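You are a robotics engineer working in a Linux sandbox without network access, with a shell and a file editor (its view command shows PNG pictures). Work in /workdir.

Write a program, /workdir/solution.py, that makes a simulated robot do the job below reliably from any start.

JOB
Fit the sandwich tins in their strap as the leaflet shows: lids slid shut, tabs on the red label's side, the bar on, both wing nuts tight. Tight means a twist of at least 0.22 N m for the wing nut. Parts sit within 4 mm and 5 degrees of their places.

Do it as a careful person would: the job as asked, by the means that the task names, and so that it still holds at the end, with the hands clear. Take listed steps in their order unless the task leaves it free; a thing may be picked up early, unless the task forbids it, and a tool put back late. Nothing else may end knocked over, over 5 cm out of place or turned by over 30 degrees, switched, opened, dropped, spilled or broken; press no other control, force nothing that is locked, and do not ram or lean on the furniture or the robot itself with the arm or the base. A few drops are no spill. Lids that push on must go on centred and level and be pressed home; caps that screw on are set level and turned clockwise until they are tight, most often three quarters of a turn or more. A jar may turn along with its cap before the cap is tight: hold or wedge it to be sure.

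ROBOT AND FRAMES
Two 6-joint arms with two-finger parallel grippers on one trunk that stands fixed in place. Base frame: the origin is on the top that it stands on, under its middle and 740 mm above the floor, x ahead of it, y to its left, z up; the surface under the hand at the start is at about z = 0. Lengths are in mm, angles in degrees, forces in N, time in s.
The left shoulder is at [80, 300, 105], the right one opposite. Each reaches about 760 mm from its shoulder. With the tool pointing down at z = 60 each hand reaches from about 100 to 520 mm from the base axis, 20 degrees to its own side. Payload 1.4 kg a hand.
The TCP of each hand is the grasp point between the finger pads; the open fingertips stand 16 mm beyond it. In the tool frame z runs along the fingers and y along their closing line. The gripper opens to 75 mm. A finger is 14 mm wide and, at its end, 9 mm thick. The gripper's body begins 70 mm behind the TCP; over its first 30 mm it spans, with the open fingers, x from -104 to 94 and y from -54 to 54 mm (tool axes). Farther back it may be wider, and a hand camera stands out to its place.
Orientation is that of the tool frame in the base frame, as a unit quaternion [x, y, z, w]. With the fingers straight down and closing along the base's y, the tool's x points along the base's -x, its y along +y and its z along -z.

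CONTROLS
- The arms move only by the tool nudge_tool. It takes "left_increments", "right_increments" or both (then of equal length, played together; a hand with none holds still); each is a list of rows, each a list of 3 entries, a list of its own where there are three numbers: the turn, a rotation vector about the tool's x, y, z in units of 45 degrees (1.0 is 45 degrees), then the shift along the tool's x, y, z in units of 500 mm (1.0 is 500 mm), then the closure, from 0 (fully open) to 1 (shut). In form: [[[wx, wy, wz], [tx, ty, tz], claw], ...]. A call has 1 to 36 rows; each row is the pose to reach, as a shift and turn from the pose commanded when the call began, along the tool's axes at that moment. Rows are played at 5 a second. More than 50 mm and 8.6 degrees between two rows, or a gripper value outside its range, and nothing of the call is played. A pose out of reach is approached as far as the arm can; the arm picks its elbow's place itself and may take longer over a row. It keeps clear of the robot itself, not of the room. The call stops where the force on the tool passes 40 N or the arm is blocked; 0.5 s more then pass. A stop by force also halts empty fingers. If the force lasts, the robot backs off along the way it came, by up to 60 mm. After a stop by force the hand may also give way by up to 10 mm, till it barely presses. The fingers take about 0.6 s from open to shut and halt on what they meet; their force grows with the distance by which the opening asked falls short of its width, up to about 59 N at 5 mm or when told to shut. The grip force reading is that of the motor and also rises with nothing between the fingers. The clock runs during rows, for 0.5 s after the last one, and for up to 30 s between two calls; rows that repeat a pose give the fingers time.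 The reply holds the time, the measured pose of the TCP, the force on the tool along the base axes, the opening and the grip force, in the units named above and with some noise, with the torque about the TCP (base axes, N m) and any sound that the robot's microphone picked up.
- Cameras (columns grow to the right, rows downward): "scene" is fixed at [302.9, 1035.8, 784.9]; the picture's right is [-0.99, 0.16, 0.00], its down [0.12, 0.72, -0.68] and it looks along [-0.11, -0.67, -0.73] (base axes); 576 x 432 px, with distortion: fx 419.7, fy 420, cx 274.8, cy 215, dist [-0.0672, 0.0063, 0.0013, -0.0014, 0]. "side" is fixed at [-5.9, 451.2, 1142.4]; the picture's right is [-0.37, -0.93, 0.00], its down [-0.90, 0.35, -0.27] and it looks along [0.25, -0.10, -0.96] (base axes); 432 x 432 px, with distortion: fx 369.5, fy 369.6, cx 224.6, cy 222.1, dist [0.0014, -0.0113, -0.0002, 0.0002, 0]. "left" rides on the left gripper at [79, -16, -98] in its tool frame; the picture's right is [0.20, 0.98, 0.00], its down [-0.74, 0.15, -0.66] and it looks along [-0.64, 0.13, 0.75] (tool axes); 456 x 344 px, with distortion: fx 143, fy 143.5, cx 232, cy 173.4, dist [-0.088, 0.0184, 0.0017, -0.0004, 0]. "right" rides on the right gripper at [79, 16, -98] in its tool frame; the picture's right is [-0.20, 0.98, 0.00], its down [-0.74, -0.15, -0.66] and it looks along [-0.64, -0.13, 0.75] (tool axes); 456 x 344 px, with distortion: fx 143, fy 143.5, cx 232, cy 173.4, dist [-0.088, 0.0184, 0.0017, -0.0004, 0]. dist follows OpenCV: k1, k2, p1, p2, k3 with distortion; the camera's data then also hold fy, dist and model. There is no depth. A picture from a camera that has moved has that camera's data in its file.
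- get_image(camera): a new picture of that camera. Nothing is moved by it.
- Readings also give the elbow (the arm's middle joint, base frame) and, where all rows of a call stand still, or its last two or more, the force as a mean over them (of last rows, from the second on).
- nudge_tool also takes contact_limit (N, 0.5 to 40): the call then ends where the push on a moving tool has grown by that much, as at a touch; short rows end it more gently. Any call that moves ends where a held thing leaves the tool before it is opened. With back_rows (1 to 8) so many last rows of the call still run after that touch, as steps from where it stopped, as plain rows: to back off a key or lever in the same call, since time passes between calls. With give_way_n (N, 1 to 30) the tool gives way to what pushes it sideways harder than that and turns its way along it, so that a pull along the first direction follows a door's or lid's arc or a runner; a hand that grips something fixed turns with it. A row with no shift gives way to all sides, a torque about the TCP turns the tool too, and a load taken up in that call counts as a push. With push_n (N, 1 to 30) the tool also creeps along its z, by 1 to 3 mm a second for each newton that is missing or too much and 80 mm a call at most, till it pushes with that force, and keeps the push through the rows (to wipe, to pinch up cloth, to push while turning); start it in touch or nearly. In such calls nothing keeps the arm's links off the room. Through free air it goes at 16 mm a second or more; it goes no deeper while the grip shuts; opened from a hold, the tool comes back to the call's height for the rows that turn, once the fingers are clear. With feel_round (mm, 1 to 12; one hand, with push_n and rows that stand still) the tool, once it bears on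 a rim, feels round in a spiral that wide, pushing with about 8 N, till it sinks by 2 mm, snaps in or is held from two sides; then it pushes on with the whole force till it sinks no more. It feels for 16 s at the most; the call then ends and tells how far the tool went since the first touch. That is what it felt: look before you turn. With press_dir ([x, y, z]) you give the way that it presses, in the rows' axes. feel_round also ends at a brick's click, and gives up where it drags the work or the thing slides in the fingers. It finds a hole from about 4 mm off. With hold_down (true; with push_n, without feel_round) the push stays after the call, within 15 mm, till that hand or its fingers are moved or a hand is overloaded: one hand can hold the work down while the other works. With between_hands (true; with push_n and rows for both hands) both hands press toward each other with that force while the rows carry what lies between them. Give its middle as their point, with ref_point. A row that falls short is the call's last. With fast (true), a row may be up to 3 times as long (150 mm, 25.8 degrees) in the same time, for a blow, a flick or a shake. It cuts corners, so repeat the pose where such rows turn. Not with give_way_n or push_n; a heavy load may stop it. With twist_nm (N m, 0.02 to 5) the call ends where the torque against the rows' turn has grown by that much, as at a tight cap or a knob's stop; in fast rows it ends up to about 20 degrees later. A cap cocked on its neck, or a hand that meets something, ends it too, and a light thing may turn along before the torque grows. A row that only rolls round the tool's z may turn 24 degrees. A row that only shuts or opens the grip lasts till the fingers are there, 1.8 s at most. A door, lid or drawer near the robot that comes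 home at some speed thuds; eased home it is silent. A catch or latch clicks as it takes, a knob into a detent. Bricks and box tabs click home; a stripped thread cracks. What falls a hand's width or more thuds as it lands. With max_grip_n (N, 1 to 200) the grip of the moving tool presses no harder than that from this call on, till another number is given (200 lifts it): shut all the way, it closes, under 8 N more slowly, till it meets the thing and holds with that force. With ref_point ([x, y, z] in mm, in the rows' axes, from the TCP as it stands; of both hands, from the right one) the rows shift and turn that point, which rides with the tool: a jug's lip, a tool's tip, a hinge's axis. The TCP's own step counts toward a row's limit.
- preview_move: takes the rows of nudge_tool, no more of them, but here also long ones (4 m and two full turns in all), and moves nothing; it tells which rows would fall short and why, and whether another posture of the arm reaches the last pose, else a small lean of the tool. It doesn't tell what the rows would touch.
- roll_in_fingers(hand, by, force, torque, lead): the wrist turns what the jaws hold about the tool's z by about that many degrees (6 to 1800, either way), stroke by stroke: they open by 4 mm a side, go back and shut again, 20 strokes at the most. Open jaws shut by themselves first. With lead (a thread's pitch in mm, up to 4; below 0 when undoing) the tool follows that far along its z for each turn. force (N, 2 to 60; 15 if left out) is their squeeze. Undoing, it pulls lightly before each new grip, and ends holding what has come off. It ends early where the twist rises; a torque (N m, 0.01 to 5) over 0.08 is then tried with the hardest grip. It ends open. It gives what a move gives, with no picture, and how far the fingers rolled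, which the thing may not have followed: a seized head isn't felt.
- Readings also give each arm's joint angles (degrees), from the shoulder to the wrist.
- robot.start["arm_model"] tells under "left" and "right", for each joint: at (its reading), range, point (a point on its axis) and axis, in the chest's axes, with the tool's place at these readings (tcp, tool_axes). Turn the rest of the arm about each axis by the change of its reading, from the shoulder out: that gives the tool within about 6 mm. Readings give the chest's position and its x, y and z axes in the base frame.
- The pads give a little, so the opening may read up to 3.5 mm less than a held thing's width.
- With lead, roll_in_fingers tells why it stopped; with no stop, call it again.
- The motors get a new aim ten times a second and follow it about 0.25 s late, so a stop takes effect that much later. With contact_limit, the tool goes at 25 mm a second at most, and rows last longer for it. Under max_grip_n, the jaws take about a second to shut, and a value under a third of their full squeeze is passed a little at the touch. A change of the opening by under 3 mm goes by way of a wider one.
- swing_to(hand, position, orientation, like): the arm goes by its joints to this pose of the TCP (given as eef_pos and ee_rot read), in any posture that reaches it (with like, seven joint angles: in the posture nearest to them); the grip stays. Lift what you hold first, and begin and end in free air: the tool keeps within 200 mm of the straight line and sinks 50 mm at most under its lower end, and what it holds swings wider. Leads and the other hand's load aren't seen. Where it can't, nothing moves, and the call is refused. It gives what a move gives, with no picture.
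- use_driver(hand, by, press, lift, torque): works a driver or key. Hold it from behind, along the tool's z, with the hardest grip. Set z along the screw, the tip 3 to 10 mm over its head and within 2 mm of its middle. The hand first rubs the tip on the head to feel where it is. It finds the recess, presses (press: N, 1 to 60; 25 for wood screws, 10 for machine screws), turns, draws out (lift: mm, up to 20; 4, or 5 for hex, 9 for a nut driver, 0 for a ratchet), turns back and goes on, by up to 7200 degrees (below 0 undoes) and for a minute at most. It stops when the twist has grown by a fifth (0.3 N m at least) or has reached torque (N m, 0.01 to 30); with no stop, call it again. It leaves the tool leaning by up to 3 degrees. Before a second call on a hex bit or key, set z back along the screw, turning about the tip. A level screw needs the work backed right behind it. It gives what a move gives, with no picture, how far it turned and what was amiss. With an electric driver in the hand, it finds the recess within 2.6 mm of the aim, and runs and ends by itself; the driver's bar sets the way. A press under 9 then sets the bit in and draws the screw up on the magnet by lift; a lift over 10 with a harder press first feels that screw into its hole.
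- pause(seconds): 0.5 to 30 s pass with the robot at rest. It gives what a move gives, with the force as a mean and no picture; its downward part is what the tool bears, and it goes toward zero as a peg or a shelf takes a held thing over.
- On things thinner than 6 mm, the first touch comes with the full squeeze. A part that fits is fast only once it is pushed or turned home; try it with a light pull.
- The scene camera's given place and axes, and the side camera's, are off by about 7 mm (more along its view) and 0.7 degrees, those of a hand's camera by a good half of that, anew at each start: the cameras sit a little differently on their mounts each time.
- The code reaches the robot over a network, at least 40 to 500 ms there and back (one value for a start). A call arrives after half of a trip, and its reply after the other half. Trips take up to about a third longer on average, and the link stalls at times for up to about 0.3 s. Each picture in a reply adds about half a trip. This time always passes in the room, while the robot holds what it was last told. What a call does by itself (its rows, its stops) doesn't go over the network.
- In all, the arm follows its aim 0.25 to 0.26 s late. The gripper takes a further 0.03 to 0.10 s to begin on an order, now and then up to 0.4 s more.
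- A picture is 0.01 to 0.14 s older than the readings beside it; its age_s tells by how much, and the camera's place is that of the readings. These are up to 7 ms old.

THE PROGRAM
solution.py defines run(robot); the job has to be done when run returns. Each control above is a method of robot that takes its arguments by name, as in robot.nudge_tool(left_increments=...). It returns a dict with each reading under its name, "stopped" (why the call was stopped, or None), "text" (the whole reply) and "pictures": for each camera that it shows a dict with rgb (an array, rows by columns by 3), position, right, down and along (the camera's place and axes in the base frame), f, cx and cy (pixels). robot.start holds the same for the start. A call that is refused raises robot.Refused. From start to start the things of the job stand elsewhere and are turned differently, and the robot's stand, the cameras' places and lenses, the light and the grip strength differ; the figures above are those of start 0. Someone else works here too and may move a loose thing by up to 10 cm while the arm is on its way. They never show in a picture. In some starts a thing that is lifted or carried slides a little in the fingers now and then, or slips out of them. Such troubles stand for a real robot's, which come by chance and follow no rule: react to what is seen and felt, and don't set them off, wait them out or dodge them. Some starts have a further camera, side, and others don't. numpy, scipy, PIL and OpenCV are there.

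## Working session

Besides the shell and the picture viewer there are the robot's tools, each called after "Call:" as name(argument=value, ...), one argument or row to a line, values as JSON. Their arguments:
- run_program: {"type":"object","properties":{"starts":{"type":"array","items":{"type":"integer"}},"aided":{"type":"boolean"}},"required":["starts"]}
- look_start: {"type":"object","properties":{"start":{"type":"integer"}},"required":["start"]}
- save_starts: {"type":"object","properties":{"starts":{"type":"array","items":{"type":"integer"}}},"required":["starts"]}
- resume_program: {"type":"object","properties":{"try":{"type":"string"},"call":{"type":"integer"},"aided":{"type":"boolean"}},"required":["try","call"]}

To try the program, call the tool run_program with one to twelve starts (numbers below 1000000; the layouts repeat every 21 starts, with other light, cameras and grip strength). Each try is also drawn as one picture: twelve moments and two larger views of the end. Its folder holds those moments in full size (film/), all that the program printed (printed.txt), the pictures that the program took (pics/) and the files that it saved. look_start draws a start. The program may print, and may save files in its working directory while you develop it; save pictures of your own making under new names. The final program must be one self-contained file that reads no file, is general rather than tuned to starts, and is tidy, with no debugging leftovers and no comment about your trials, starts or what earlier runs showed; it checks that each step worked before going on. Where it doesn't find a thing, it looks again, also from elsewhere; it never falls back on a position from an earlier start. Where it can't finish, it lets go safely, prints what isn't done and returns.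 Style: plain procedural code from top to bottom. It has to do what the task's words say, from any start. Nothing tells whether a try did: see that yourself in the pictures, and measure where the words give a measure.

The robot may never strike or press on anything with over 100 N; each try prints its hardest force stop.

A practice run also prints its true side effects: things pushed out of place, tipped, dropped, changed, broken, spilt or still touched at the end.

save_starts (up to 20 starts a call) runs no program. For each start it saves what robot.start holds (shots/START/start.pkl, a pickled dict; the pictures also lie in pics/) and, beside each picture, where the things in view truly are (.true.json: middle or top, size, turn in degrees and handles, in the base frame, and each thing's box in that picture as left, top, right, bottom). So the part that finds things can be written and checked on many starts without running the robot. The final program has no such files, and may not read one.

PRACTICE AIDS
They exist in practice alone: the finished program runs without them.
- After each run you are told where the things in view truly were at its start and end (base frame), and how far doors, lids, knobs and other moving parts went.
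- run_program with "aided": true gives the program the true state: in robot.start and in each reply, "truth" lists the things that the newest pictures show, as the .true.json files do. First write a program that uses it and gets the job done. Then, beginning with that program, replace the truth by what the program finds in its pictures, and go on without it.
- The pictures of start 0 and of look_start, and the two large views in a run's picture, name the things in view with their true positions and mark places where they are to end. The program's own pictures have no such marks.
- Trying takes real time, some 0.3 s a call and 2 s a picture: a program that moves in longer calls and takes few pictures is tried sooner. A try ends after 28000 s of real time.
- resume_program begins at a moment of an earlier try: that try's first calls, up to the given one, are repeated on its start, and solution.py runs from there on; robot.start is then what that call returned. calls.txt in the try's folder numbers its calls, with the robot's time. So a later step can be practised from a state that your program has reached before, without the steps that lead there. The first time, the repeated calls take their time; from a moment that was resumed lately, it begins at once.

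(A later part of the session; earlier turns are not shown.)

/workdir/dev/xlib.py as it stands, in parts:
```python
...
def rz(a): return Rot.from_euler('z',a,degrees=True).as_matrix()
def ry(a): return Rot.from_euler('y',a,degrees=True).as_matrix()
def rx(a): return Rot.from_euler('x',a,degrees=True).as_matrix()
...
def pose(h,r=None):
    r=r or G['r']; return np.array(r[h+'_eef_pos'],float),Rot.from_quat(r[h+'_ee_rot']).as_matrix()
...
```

```bash
cd /workdir/runs/004_start0; ls . pics film; cat printed.txt | cut -c1-1500 | head -90; cat calls.txt | head -20
```

```text
.:
calls.txt
film
film.png
log.pkl
pics
printed.txt
solution.py

film:
00_0s.png
01_5s.png
02_6s.png
03_6s.png
04_12s.png
05_18s.png
06_25s.png
07_30s.png
08_35s.png
09_35s.png
10_43s.png
11_46s.png

pics:
000_left.json
000_left.png
000_right.json
000_right.png
000_scene.json
000_scene.png
000_side.json
000_side.png
002_left.json
002_left.png
005_left.json
005_left.png
007_scene.json
007_scene.png
009_left.json
009_left.png
011_left.json
011_left.png
014_left.json
014_left.png
016_left.json
016_left.png
018_left.json
018_left.png
021_left.json
021_left.png
023_left.json
023_left.png
027_left.json
027_left.png
029_left.json
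029_left.png
032_left.json
032_left.png
034_left.json
034_left.png
039_left.json
039_left.png
044_left.json
044_left.png
[{'name': 'tin strap', 'centre': [315.0, 256.0, 39.0], 'size': [384.0, 106.0, 77.0], 'yaw': -84.0, 'tilt': 0, 'foot_top_z': [0.0, 77.0]}, {'name': 'sandwich tin', 'centre': [217.0, 550.0, 24.0], 'size': [56.0, 100.0, 48.0], 'yaw': -91.0, 'tilt': 0, 'foot_top_z': [0.0, 48.0]}, {'name': 'sliding lid', 'centre': [263.0, 6.0, 13.0], 'size': [61.0, 103.0, 25.0], 'yaw': -95.0, 'tilt': 0, 'foot_top_z': [0.0, 25.0]}, {'name': 'sandwich tin', 'centre': [259.0, 664.0, 24.0], 'size': [56.0, 100.0, 48.0], 'yaw': -88.0, 'tilt': 0, 'foot_top_z': [0.0, 48.0]}, {'name': 'sliding lid', 'centre': [259.0, -138.0, 13.0], 'size': [61.0, 103.0, 25.0], 'yaw': -100.0, 'tilt': 0, 'foot_top_z': [0.0, 25.0]}, {'name': 'sandwich tin', 'centre': [374.0, 536.0, 24.0], 'size': [56.0, 100.0, 48.0], 'yaw': -79.0, 'tilt': 0, 'foot_top_z': [0.0, 48.0]}, {'name': 'sliding lid', 'centre': [412.0, 3.0, 13.0], 'size': [61.0, 103.0, 25.0], 'yaw': -88.0, 'tilt': 0, 'foot_top_z': [0.0, 25.0]}, {'name': 'sandwich tin', 'centre': [428.0, 678.0, 24.0], 'size': [56.0, 100.0, 48.0], 'yaw': -72.0, 'tilt': 0, 'foot_top_z': [0.0, 48.0]}, {'name': 'sliding lid', 'centre': [457.0, -115.0, 13.0], 'size': [61.0, 103.0, 25.0], 'yaw': -83.0, 'tilt': 0, 'foot_top_z': [0.0, 25.0]}, {'name': 'locking bar', 'centre': [433.0, 278.0, 18.0], 'size': [384.0, 22.0, 8.0], 'yaw': -90.0, 'tilt': 0, 'foot_top_z': [14.0, 22.0]}, {'name': 'wing nut', 'centre': [171.0, 406.0, 11.0], 'size': [35.0, 15.0, 21.0], 'yaw': -79.0, 'tilt': 0, 'foot_top_z
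move left cmd [396.9 297.5 134.9] err [ 0.  -0.1  0. ] [0. 0. 0.] F [0.7, -0.5, -0.4] T [-0.02, -0.02, -0.01] w 74.9 0.0 t 0.9 stop None []
clock: 0.9
left_eef_pos: [396.9, 297.4, 134.9]
left_ee_rot: [-0.002, 1.0, -0.003, -0.001]
left_wrist_force: [0.7, -0.5, -0.4]
left_mean force: [0.15, -0.18, -0.04]
left_wrist_torque: [-0.02, -0.02, -0.01]
left_grip_width: 74.9
left_grasp_force: 0.0
left_joint angles: [0.3, 24.9, 0.0, 71.8, 83.4, 89.7, 0.5]
left_elbow: [194.2, 298.4, 342.3]
right_eef_pos: [397.1, -297.6, 132.0]
right_ee_rot: [0.003, 1.0, 0.002, -0.001]
right_wrist_force: [-0.9, 0.1, 0.0]
right_mean force: [-0.11, 0.15, -0.16]
right_wrist_torque: [-0.01, -0.03, 0.01]
right_grip_width: 75.3
right_grasp_force: 0.0
right_joint angles: [0.2, 24.8, 0.0, 72.6, 82.6, 89.8, 0.5]
right_elbow: [192.0, -299.5, 344.8]
left joints allow a turn about the tool's z of: [120.0, -120.0]
chest position: [0.1, -0.1, 104.9]
chest axes: [[1.0, 0.0, 0.0], [0.0, 1.0, 0.0], [0.0, 0.0, 1.0]]
dict_keys(['stopped', 'text', 'clock', 'left_eef_pos', 'left_ee_rot', 'left_wrist_force', 'left_mean force', 'left_wrist_torque', 'left_grip_width', 'left_grasp_force', 'left_joint angles', 'left_elbow', 'right_eef_pos', 'right_ee_rot', 'right_wrist_force', 'right_mean force', 'right_wrist_torque', 'right_grip_width', 'right_grasp_force', 'right_joint angles', 'right_elbow', "left joints allow a turn about the tool's z of", 'chest position', 'chest axes', 'truth', 'pictures'])
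taken
dict_keys(['stopped', 'text', 'taken', 'truth', 'pictures'])
move left cmd [330. 300. 200.] err [ 0.8 -1.5 -0.9] [-0.1  0.2  0.1] F [0.1, 0.4, 0.1] T [0.0, 0.01, 0.02] w 74.9 0.0 t 3.2 stop None []
move left cmd [400. 270. 190.] err [-0.7 -0.7 -1.2] [ 0.1  0.4 -0.1] F [1.0, -0.1, 0.6] T [0.03, 0.03, -0.03] w 74.9 0.1 t 5.0 stop None []
move left cmd [500. 400. 190.] err [ 0.1 -1.1 -0.1] [ 0.1 -0.3  0.1] F [-2.1, -0.7, -0.7] T [-0.02, 0.0, 0.05] w 74.9 0.1 t 7.9 stop None []
move left cmd [500. 310. 190.] err [ 1.1  0.1 -0.2] [-0.1  0.  -0.1] F [0.3, -0.3, 0.3] T [-0.05, -0.02, -0.03] w 74.9 0.0 t 9.8 stop None []
move left cmd [500. 220. 190.] err [ 0.9 -1.   1.1] [-0.2 -0.  -0.3] F [-2.0, 0.9, -1.9] T [0.01, -0.03, -0.04] w 74.9 0.0 t 11.7 stop None []
move left cmd [500. 130. 190.] err [-1.   0.  -1.9] [-0.1  0.2 -0.2] F [-2.1, 0.8, -0.6] T [0.02, 0.01, -0.03] w 74.9 0.0 t 13.7 stop None []
move left cmd [450. 140. 110.] err [-0.7  1.7 -2. ] [0.2 0.4 0.1] F [1.8, -0.9, 0.1] T [-0.02, 0.02, -0.01] w 74.9 0.3 t 15.6 stop None []
move left cmd [450. 270. 110.] err [1.3 0.  0.2] [ 0.2 -0.2  0.3] F [0.2, 0.7, 0.0] T [-0.03, 0.01, 0.04] w 74.9 0.0 t 17.9 stop None []
move left cmd [450. 400. 110.] err [-0.3 -1.3 -1.3] [0.1 0.1 0.1] F [-1.7, -0.5, -1.7] T [0.01, -0.04, 0.04] w 74.9 0.0 t 20.2 stop None []
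move left cmd [350. 300. 200.] err [ 1.  -0.6  0.3] [-0.1 -0.2 -0.3] F [-1.1, 0.5, -1.5] T [0.02, -0.03, 0.01] w 74.9 0.0 t 22.8 stop None []
move left cmd [315. 260. 120.] err [-0.5  0.   1.8] [ 0.3 -0.5 -0.5] F [0.5, 0.9, 0.3] T [-0.01, -0.02, -0.02] w 74.9 0.0 t 24.5 stop None []
move left cmd [250. 260. 120.] err [ 2.   1.2 -0.3] [ 0.1 -0.3 -0.2] F [1.0, -0.4, 0.8] T [0.03, -0.03, 0.0] w 74.9 0.0 t 26.2 stop None []
move left cmd [217. 550. 120.] err [-0.1  2.5  0.2] [0.2 0.2 0.2] F [-1.0, -1.1, -1.2] T [0.02, 0.01, 0.05] w 74.9 0.0 t 29.8 stop None []
move left cmd [217. 550.  70.] err [-0.8  1.1  2.2] [0.2 0.2 0.1] F [0.1, 0.9, 0.6] T [-0.04, 0.0, -0.01] w 74.9 0.1 t 31.3 stop None []
move left cmd [217. 550. 120.] err [0.1 0.8 0.5] [0.1 0.2 0. ] F [-0.9, -1.0, -0.7] T [0.03, -0.02, -0.03] w 74.9 0.1 t 32.8 stop None []
move left cmd [171. 406. 120.] err [0.5 1.5 0.9] [ 0.2 -0.1 -0.2] F [0.7, 0.9, 1.0] T [0.04, -0.01, -0.01] w 74.9 0.0 t 35.0 stop None []
move left cmd [171. 406.  45.] err [-0.9 -0.9  5.4] [ 0.1  0.1 -1.6] F [0.4, 0.0, -0.1] T [0.04, -0.01, -0.01] w 74.9 0.0 t 36.5 stop None []
move left cmd [171. 406. 130.] err [-0.1 -0.2  4.2] [ 0.2  0.  -1.4] F [-0.5, -0.2, -0.6] T [-0.01, -0.01, 0.0] w 74.9 0.0 t 38.5 stop None []
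move left cmd [263.   6. 130.] err [-8.9 -1.   4.4] [ 0.   0.1 -1.2] F [-1.2, 1.9, -1.2] T [0.05, -0.05, -0.01] w 74.9 0.0 t 42.6 stop None []
move left cmd [263.   6.  50.] err [-9.2 -1.3  5.7] [-0.1  0.1 -1.1] F [0.7, -0.1, 1.3] T [0.01, 0.02, -0.01] w 74.9 0.0 t 44.2 stop None []
move left cmd [263.   6. 130.] err [-8.3 -2.5  3.3] [-0.1  0.1 -1.3] F [-1.3, 0.6, -1.4] T [-0.02, -0.02, -0.03] w 74.9 0.1 t 46.1 stop None []
left hand would fall short: row 1 (row 1: joint 4 at its end (1 is at the shoulder); short by 401.0 mm and 0.0 degrees; no clear posture reaches the last pose from here)
1 0.9 s nudge_tool
2 1.1 s get_image
3 3.2 s nudge_tool
4 5.0 s nudge_tool
5 5.2 s get_image
6 5.6 s get_image
7 7.9 s nudge_tool
8 8.1 s get_image
9 9.8 s nudge_tool
10 10.1 s get_image
11 11.7 s nudge_tool
12 12.0 s get_image
13 13.7 s nudge_tool
14 13.9 s get_image
15 15.6 s nudge_tool
16 15.8 s get_image
17 17.9 s nudge_tool
18 18.2 s get_image
19 20.2 s nudge_tool
20 20.5 s get_image
```

View /workdir/runs/004_start0/film.png

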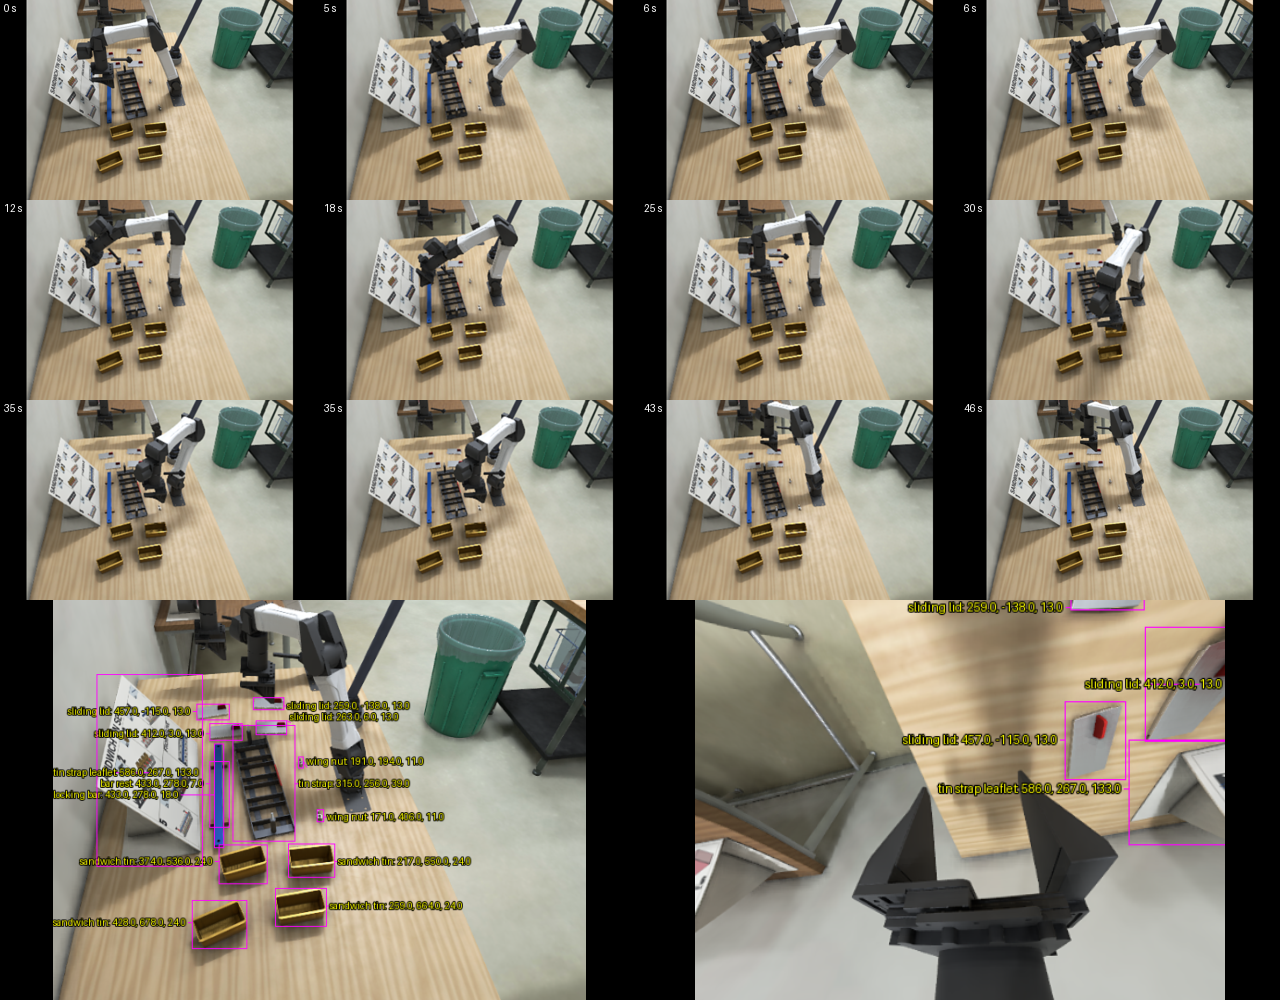

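```bash
cd /workdir; cat > dev/mont.py <<'EOF'
import sys,cv2,numpy as np
# usage: mont.py out scale cols rot files...
out,sc,cols,rot=sys.argv[1],float(sys.argv[2]),int(sys.argv[3]),int(sys.argv[4])
ims=[]
for f in sys.argv[5:]:
    im=cv2.imread(f)
    if rot: im=im[::-1,::-1]
    im=cv2.resize(im,None,fx=sc,fy=sc,interpolation=cv2.INTER_CUBIC)
    cv2.putText(im,f.split('/')[-1][:-4],(4,16),0,.5,(255,0,255),1)
    ims.append(im)
h=max(i.shape[0] for i in ims); w=max(i.shape[1] for i in ims)
ims=[cv2.copyMakeBorder(i,0,h-i.shape[0],0,w-i.shape[1],0) for i in ims]
while len(ims)%cols: ims.append(np.zeros_like(ims[0]))
cv2.imwrite('/workdir/view/'+out+'.png',np.vstack([np.hstack(ims[r:r+cols]) for r in range(0,len(ims),cols)]))
EOF
P=runs/004_start0/pics; python3 dev/mont.py a 2 2 1 $P/{009,011,014,016}_left.png; python3 dev/mont.py b 2 2 1 $P/{018,021,023,005}_left.png;  python3 dev/mont.py c 2 2 1 $P/{027,029,032,034,039,044}_left.png
```

```text
(no output)
```

View /workdir/view/a.png

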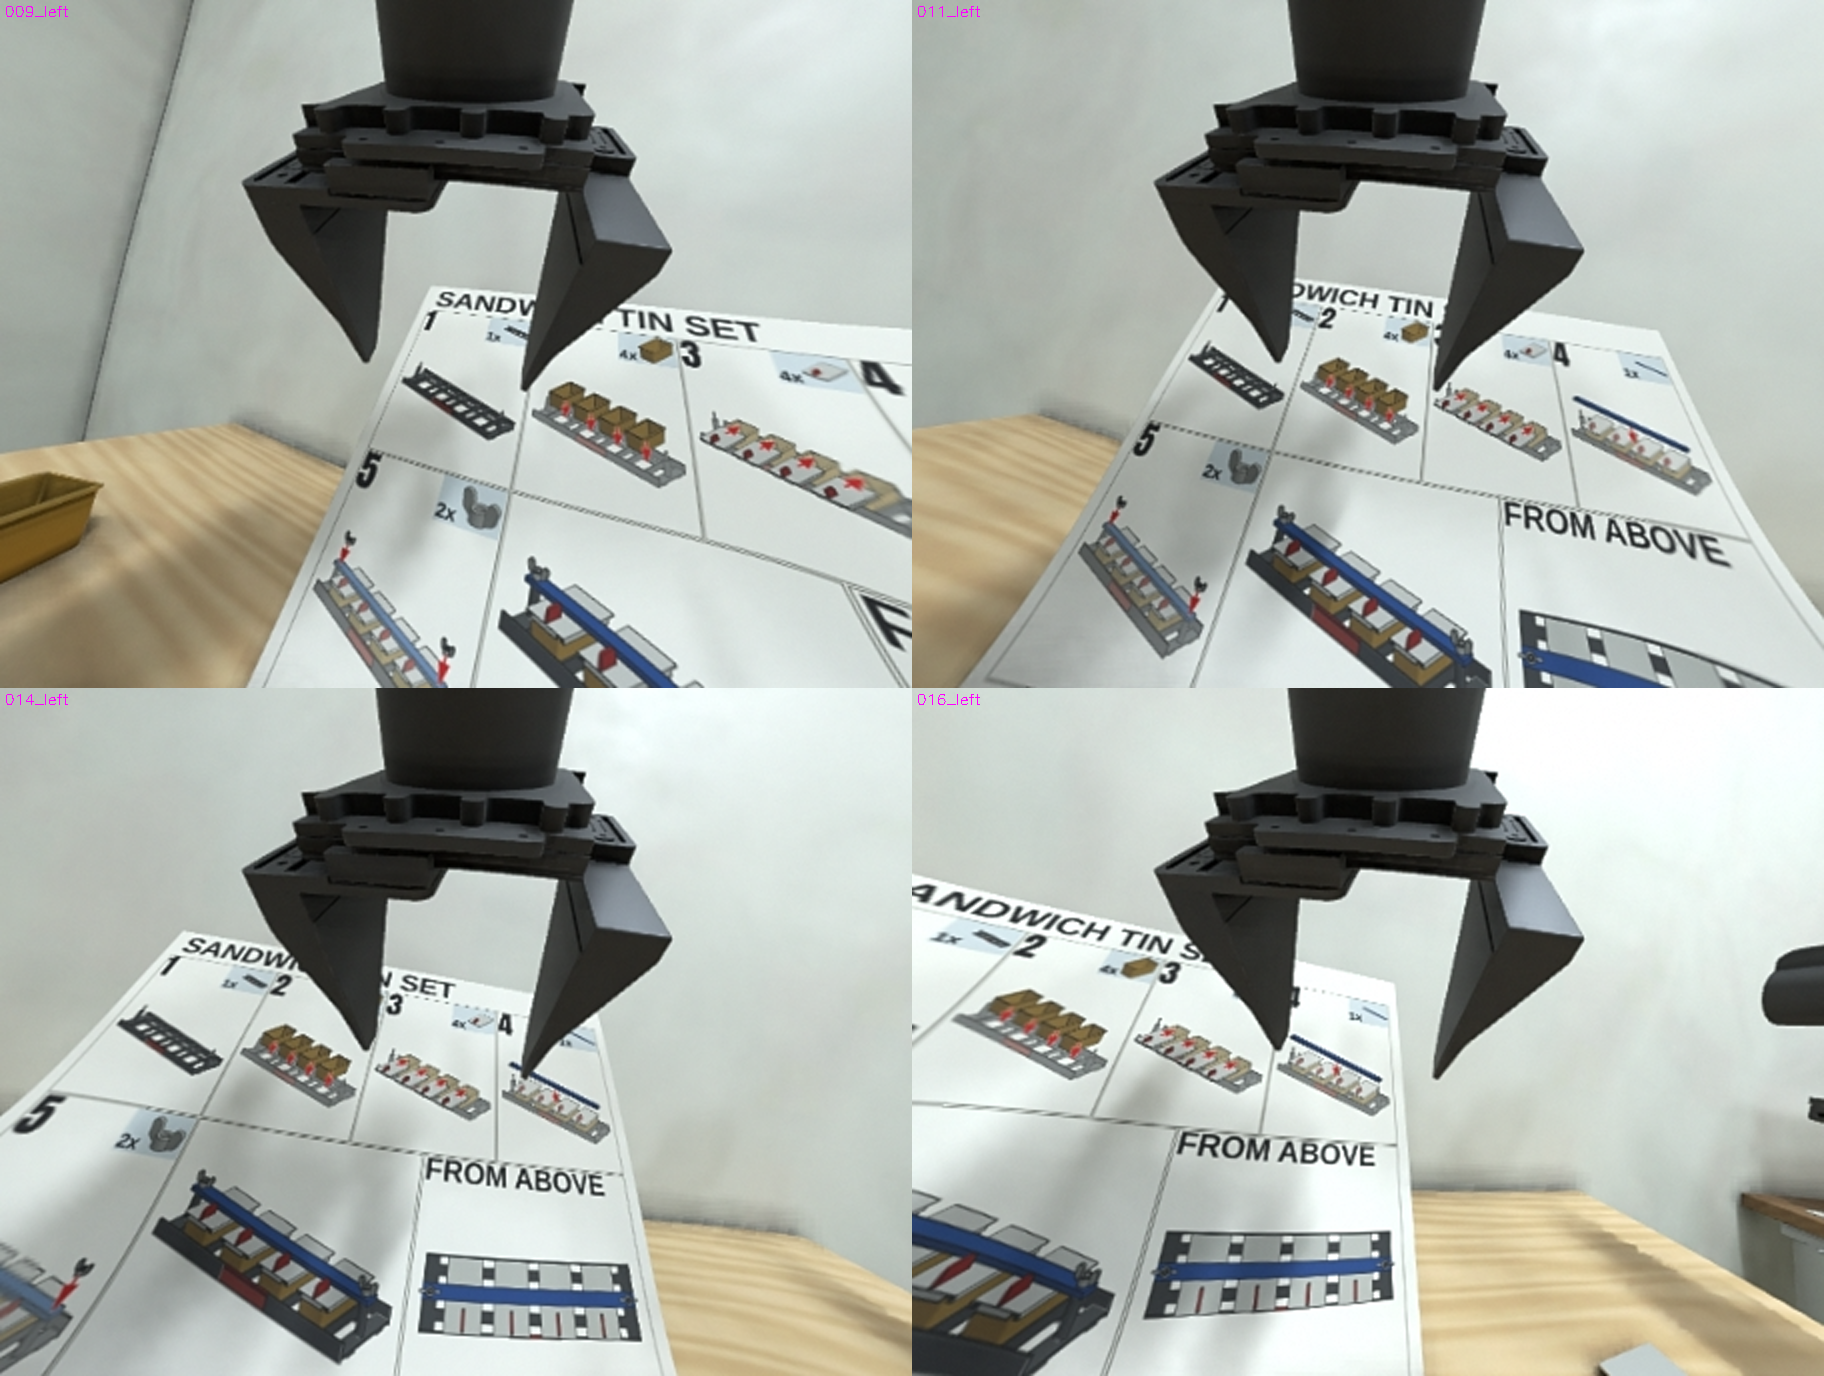

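View /workdir/view/b.png

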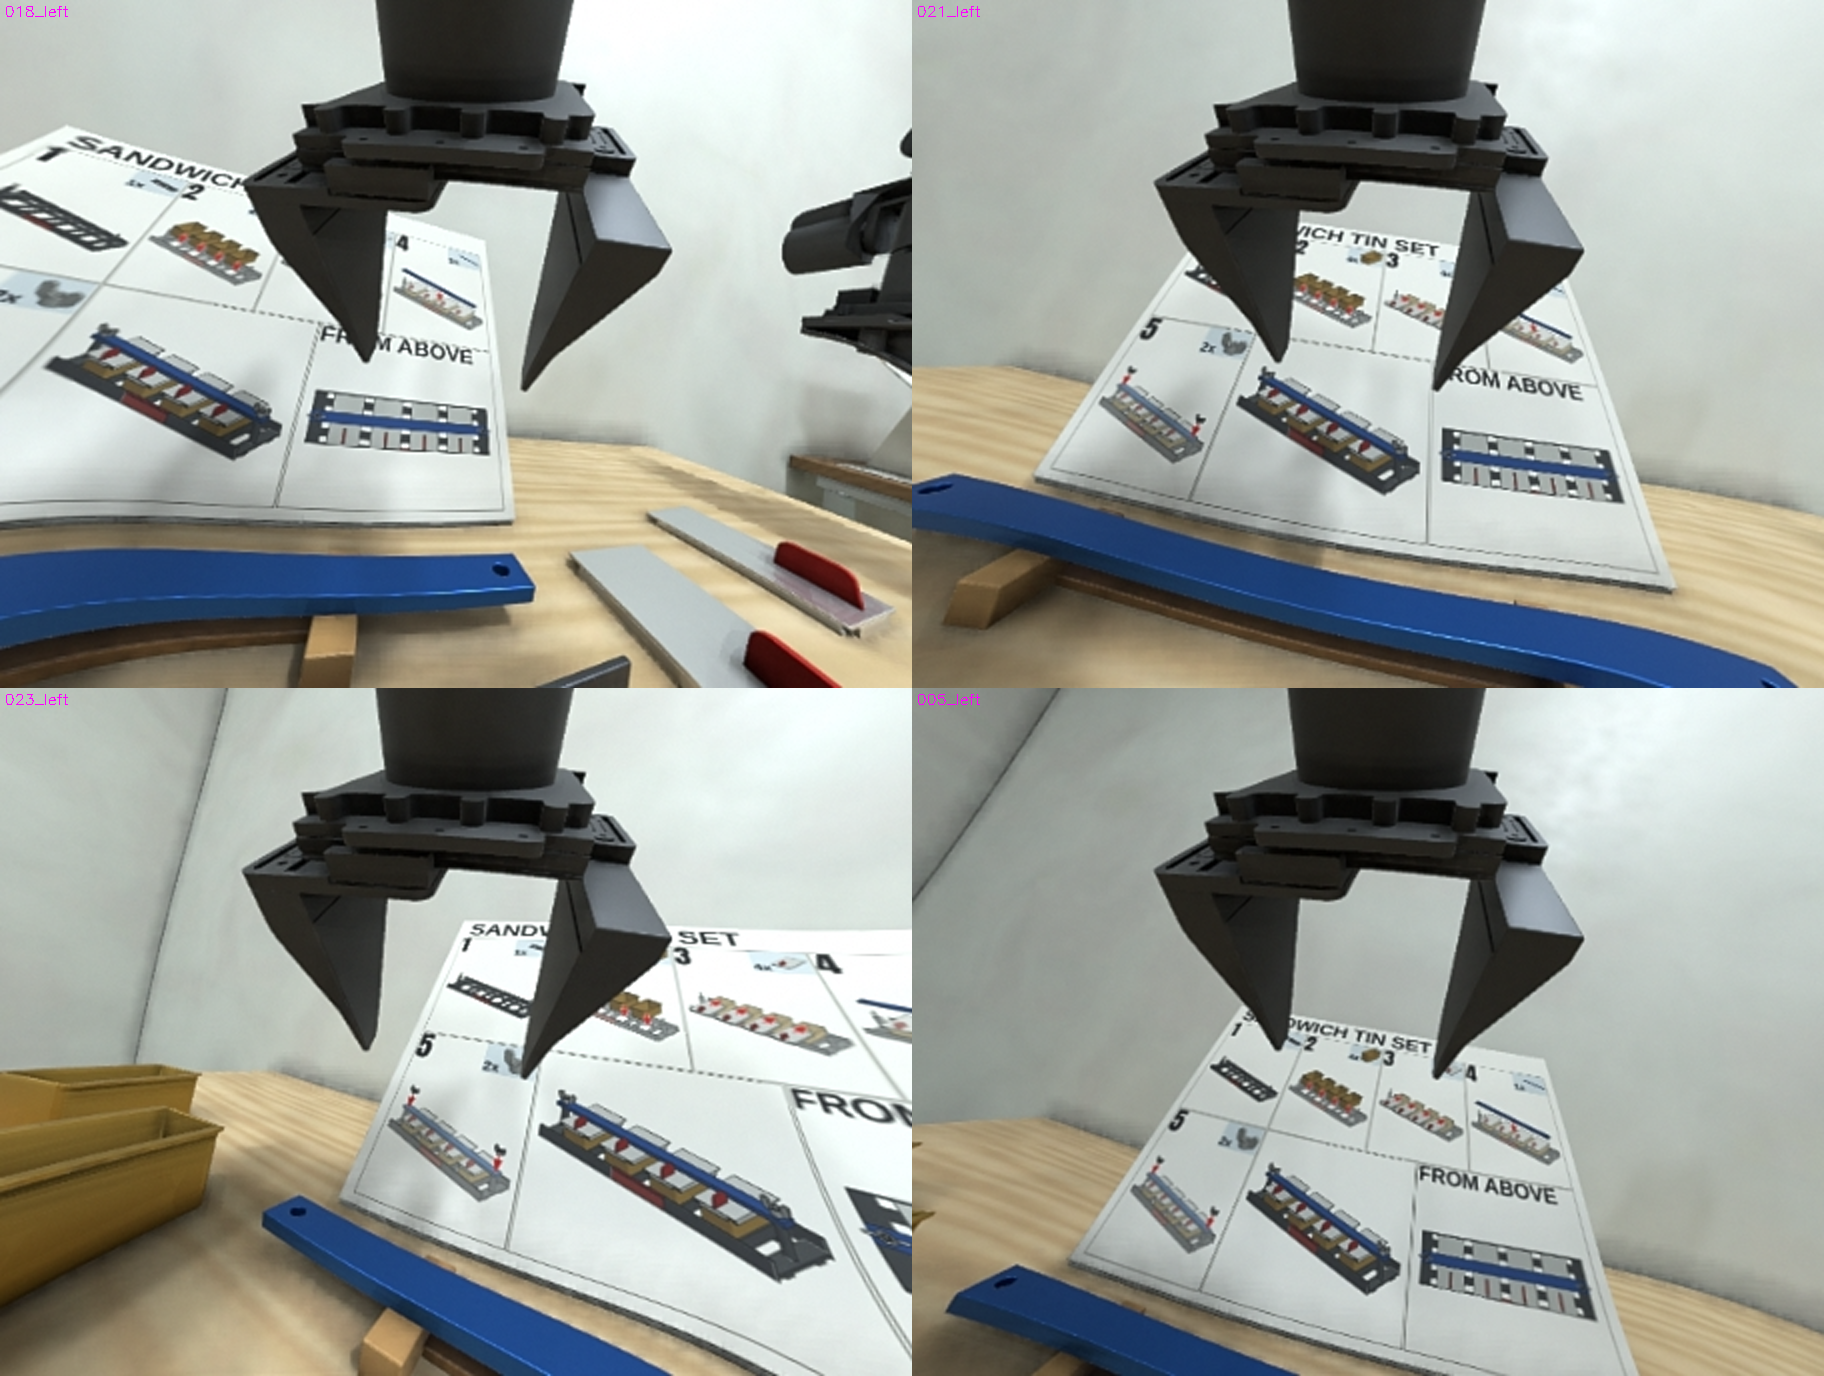

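View /workdir/view/c.png

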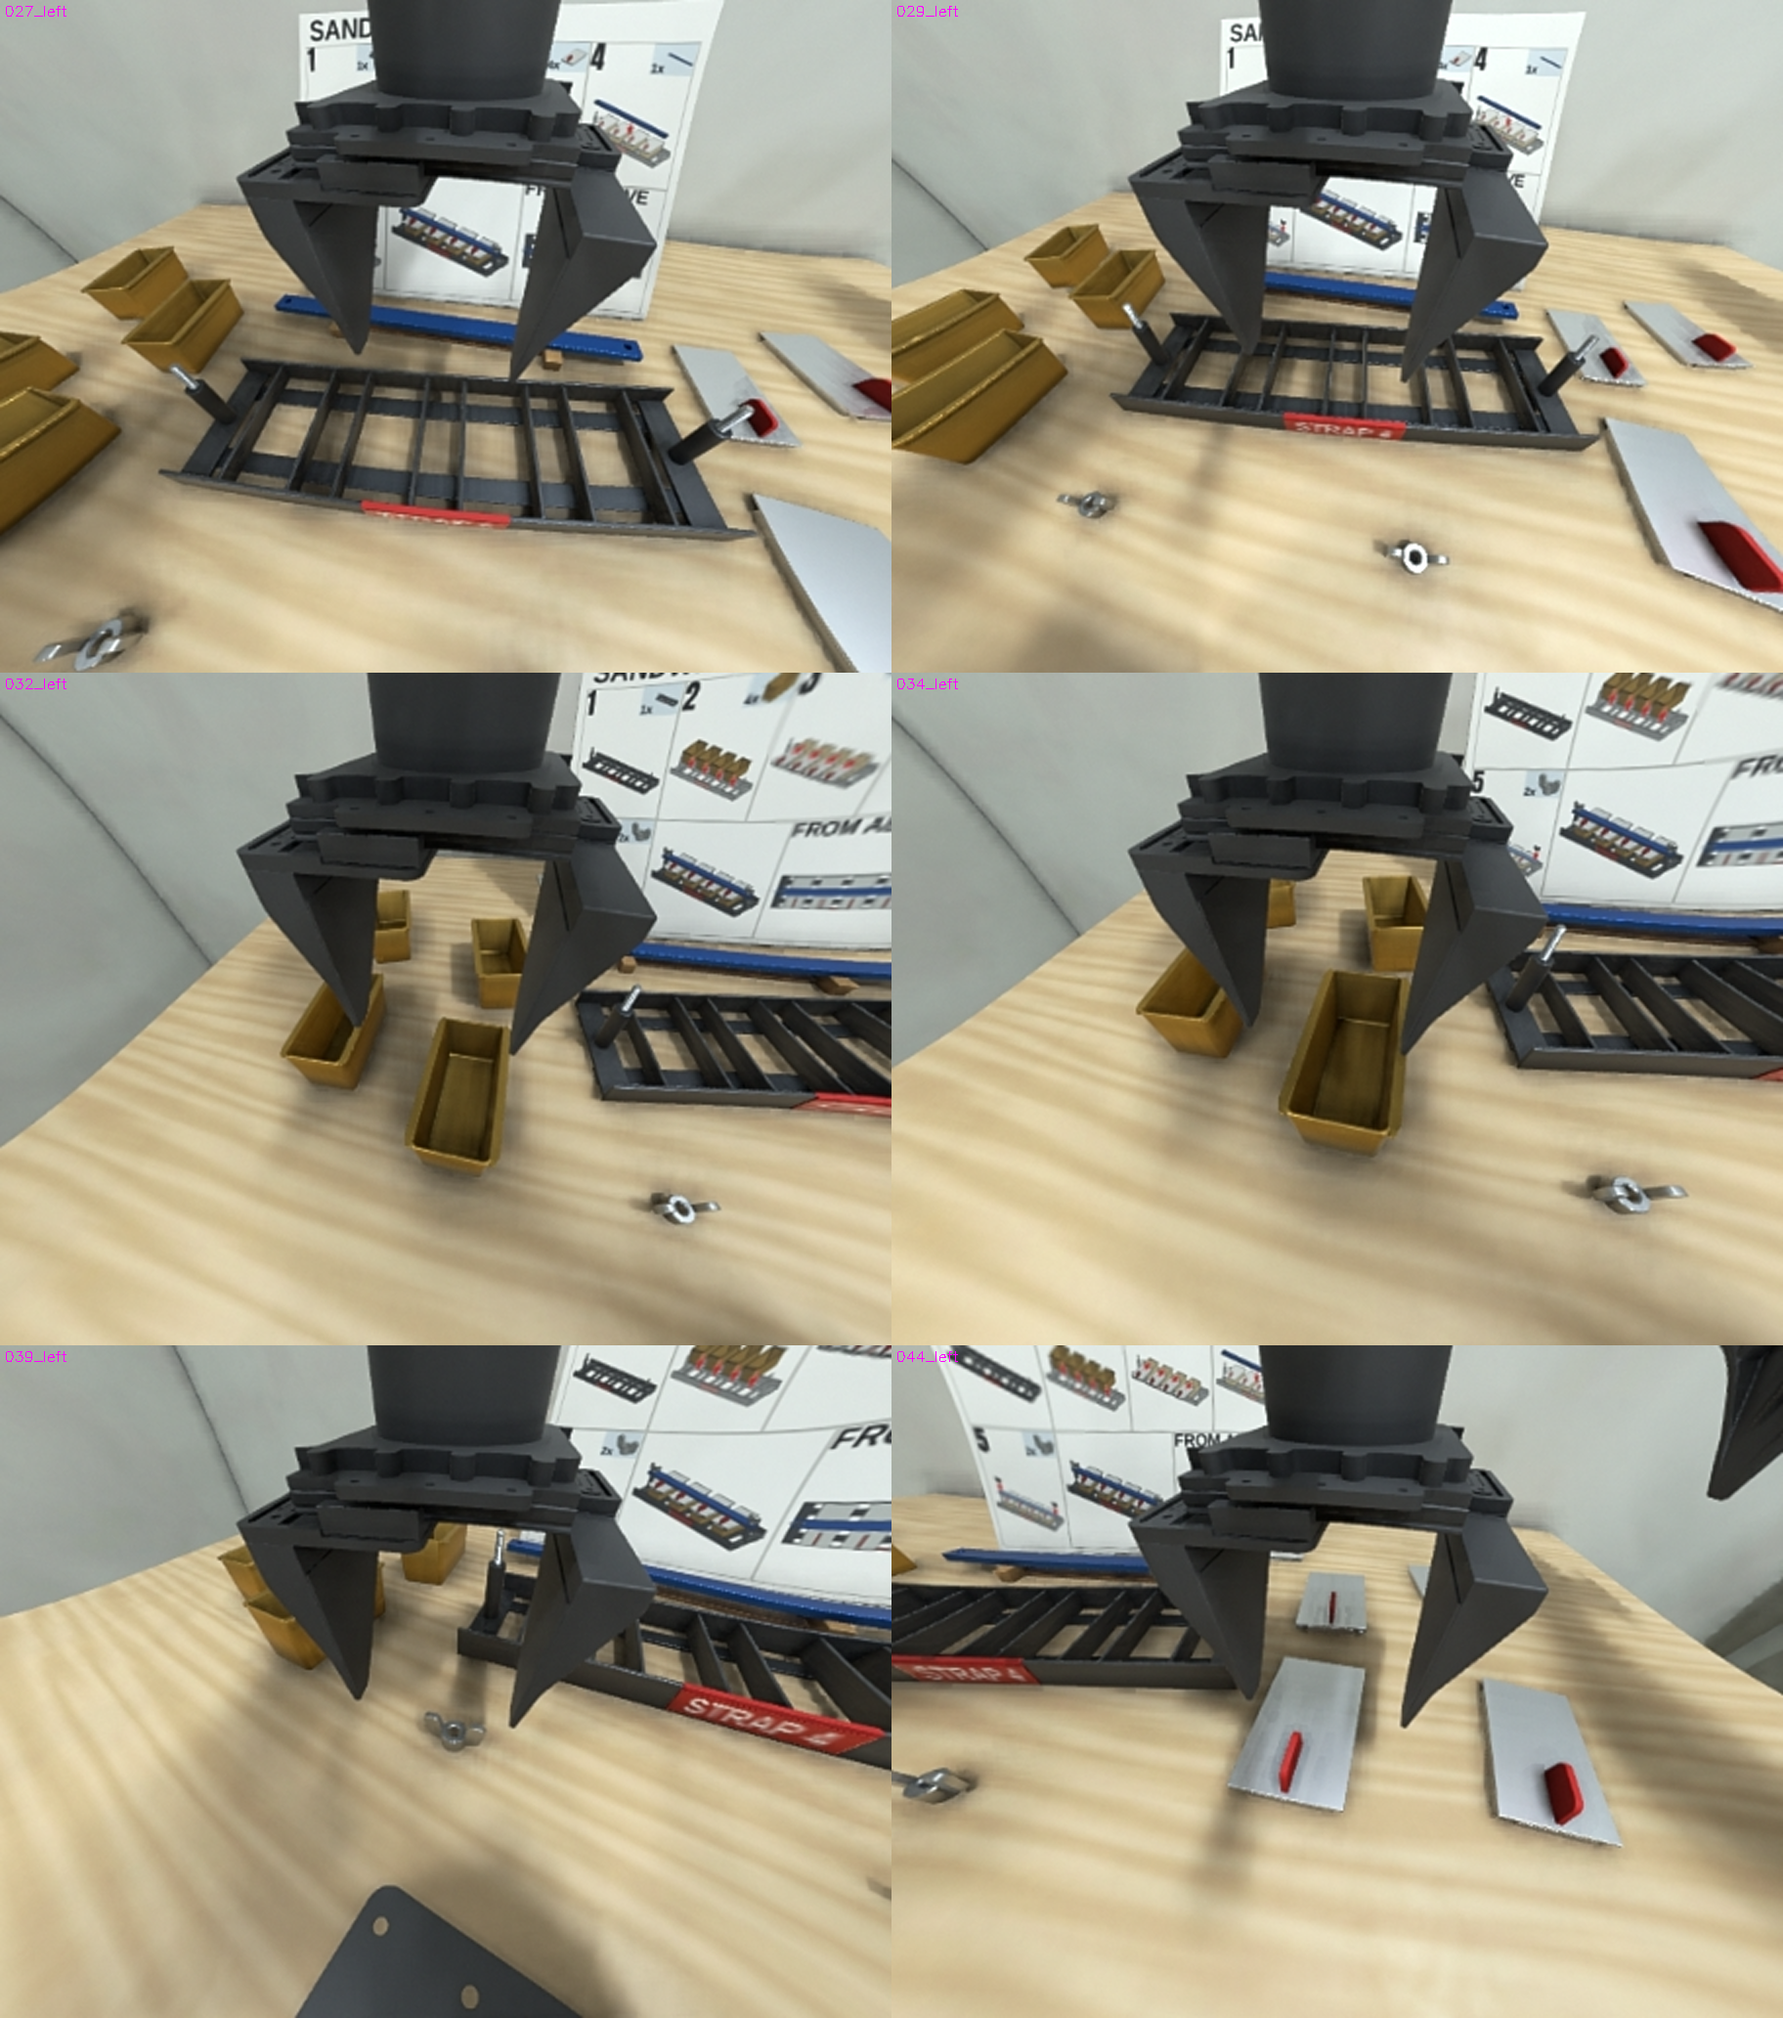

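```bash
cd /workdir/dev; python3 - <<'EOF'
import pickle,numpy as np
for i in [0,3,13]:
    s=pickle.load(open(f'/workdir/shots/{i}/start.pkl','rb'))
    for h in ('left','right'):
        m=s['arm_model'][h]; P=np.array(m['point']); A=np.array(m['axis']); q=m['at']
        u=P[3]-P[1]; f=P[4]-P[3]
        print(h,q,np.linalg.norm(u),np.linalg.norm(f),np.degrees(np.arccos(u[2]/np.linalg.norm(u)))-q[1],np.degrees(np.arccos(f[2]/np.linalg.norm(f)))-q[1]-q[3])
        d=np.cross(A[4],A[5]); print('  j5-j6',(P[5]-P[4])@d,'tcp',(np.array(m['tcp'])-P[5])@np.array(m['tool_axes'][2]), P[0],P[1],s[h+'_eef_pos'],m['tcp'])
EOF
cat >> xlib.py <<'EOF'
LIM=np.array([[-148,173],[-88,118],[2,175],[-88,88],[2,178],[-118,118]],float)
def ik(h,p,R):
    """joint angles as read (6) or None"""
    s=1 if h=='left' else -1
    W=np.asarray(p,float)-166.0*R[:,2]-np.array([60,300*s,105.])
    az=np.degrees(np.arctan2(W[1],W[0])); Q=rz(-az)@R
    z=Q[:,2]; side=np.degrees(np.arcsin(np.clip(z[1],-1,1))); pitch=np.degrees(np.arctan2(z[0],z[2]))%360
    r=np.hypot(W[0],W[1])-20-74.2*np.sin(np.radians(pitch)); hgt=W[2]-74.2*np.cos(np.radians(pitch))
    a,b=264.,252.25; d=np.hypot(r,hgt)
    if d>a+b: return None
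    e=np.degrees(np.arccos(np.clip((d*d-a*a-b*b)/(2*a*b),-1,1)))
    q2=np.degrees(np.arctan2(r,hgt))-np.degrees(np.arctan2(b*np.sin(np.radians(e)),a+b*np.cos(np.radians(e))))
    q4=e+13.76; q5=pitch-q2-q4
    Z=(ry(pitch)@rx(-side)).T@Q
    roll=np.degrees(np.arctan2(Z[1,0],Z[0,0]))
    return np.array([-s*az,q2,q4,q5,90+s*side,-s*roll])
def margin(h,p,R):
    q=ik(h,p,R)
    if q is None: return -99
    return min(np.min(np.minimum(q-LIM[:,0],LIM[:,1]-q)),q[2]-14)
EOF
python3 - <<'EOF'
import sys; sys.path.insert(0,'/workdir/dev')
from xlib import *
L=pickle.load(open('/workdir/runs/004_start0/log.pkl','rb'))
for tag,r,g in L:
    if 'left_eef_pos' in r:
        q=np.array(r['left_joint angles'])[[0,1,3,4,5,6]]
        print(q,(ik('left',*pose('left',r))-q).round(2))
r=L[0][1];print(r['right_joint angles'],ik('right',*pose('right',r)))
EOF
```

```text
left [0.25, 24.92, 0.0, 71.82, 83.39, 89.73, 0.45] 264.0566984569791 252.28953604935742 -0.014307087472950286 -13.752273440104233
  j5-j6 74.01097912000002 tcp 166.29681 [ 60.  300.  -40.9] [ 80.  299.9   0. ] [396.9, 297.5, 134.9] [397.0, 297.4, 30.1]
right [0.23, 24.84, 0.0, 72.62, 82.64, 89.78, 0.49] 264.021078703955 252.2276352820999 -0.002574461771988723 -13.765021990617441
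  j5-j6 -73.934144214 tcp 166.35312000000002 [  60.  -300.   -40.9] [  80.  -299.9    0. ] [397.1, -297.7, 132.0] [397.2, -297.7, 27.1]
left [0.24, 24.72, 0.0, 74.35, 80.56, 89.71, 0.49] 263.99327642953335 252.25275023277746 0.0007935050833474122 -13.777016214489038
  j5-j6 74.06130729200001 tcp 166.26847999999998 [ 60.  300.  -40.9] [ 80.  299.9   0. ] [399.2, 297.3, 124.9] [399.4, 297.4, 19.9]
right [0.26, 24.87, 0.0, 72.75, 82.15, 89.73, 0.48] 264.06326893379173 252.24087694106998 -0.012803985718701227 -13.741898176102495
  j5-j6 -73.96069805 tcp 166.28091999999998 [  60.  -300.   -40.9] [  80.  -299.9    0. ] [399.0, -297.1, 131.2] [398.8, -297.3, 26.1]
left [-56.2, 1.9, 0.0, 101.31, 76.68, 90.5, -55.91] 264.0464163740913 252.23403814711452 0.00814944632994874 -13.755176007285598
  j5-j6 73.98153625100001 tcp 166.30805 [ 60.  300.  -40.9] [ 71.1 316.6   0. ] [171.4, 534.5, 131.2] [171.4, 534.5, 26.3]
right [0.28, 4.1, 0.0, 99.09, 76.66, 89.78, 0.58] 264.07722355402024 252.21524537584958 0.00422385758831112 -13.757934718794644
  j5-j6 -74.00492515199998 tcp 166.28667 [  60.  -300.   -40.9] [  80.  -299.9    0. ] [307.9, -297.7, 130.6] [307.7, -297.7, 25.5]
[ 0.2 24.9 71.8 83.4 89.7  0.5] [  0.06 -10.53  14.32  -3.78  -0.04  -0.02]
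[ 0.3 24.9 71.8 83.4 89.7  0.5] [ -0.03 -10.53  14.32  -3.78  -0.04   0.  ]
[  0.3 -16.  103.5  62.7  90.1   0.3] [ 8.000e-02 -9.250e+00  1.087e+01 -1.610e+00  1.000e-02  1.700e-01]
[  7.9 -26.  128.3  18.3  96.6   3.9] [ 0.95 -5.2  11.23 -5.93  0.97  0.51]
[-12.6   4.8  96.8  28.1  90.3   0.3] [ 0.05 -5.81 13.8  -7.98  0.02 -0.05]
[-1.4  2.9 98.8 28.3 89.9  0. ] [ 0.03 -5.88 13.47 -7.53 -0.05 -0.03]
[10.3  4.4 96.8 28.8 89.6 -0.1] [-0.05 -5.93 13.86 -7.99 -0.04  0.04]
[21.1  9.4 91.8 28.8 89.8  0. ] [-0.02 -5.89 14.27 -8.25 -0.06 -0.03]
[ 2.200e+01  9.000e-01  1.194e+02  1.020e+01  8.970e+01 -1.000e-01] [ 7.00e-02 -3.49e+00  1.15e+01 -8.05e+00  1.60e-01  1.00e-02]
[ 4.600e+00 -5.700e+00  1.256e+02  9.900e+00  9.050e+01  1.000e-01] [ 0.04 -3.67 11.26 -7.59  0.11  0.08]
[-14.1  -3.3 123.6   9.8  90.4   0.2] [ 0.06 -3.59 11.31 -7.7   0.02  0.02]
[ 1.000e-01 -1.210e+01  1.004e+02  6.140e+01  8.990e+01 -2.000e-01] [-0.07 -9.09 11.53 -2.3  -0.06  0.03]
[ 7.9  5.9 99.1 74.6 90.4  7.4] [ 1.3  -9.42  9.66 -0.24  0.01  1.34]
[  9.4  -7.4 112.7  74.5  90.1   9.3] [ 2.18 -9.71  7.58  2.01  0.08  2.05]
[-51.4  11.   93.6  75.4  90.3 -51.1] [-6.57 -5.6   6.45 -0.92  0.02 -6.64]
[-51.3  11.9 103.6  64.6  90.3 -51.2] [-6.64 -5.54  6.39 -1.02  0.02 -6.62]
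[-51.1  10.9  93.7  75.5  90.3 -51.1] [-6.69 -5.71  6.51 -0.87 -0.05 -6.69]
[-34.5 -18.5 120.9  77.4  90.1 -34.7] [-9.36 -7.95  4.83  3.09 -0.01 -9.39]
[-37.9 -15.3 135.   60.3  90.2 -19.5] [ -5.6  -10.39   6.42   4.    -0.04  -5.58]
[-38.  -17.2 117.1  80.   90.2 -19.3] [-5.45 -9.19  5.56  3.61 -0.01 -5.5 ]
[51.6 25.2 71.5 83.3 89.9 45.3] [ 5.01 -7.14  9.97 -2.76  0.01  5.12]
[51.6 25.8 88.6 65.6 89.9 45.4] [ 5.05 -6.41  9.09 -2.71 -0.06  5.17]
[51.6 25.5 71.3 83.2 89.9 45.3] [ 5.03 -7.18 10.07 -2.92 -0.06  5.02]
[0.2, 24.8, 0.0, 72.6, 82.6, 89.8, 0.5] [ 0.27762389 14.38590391 86.76652835 78.96035766 89.76992649  0.62117108]
```

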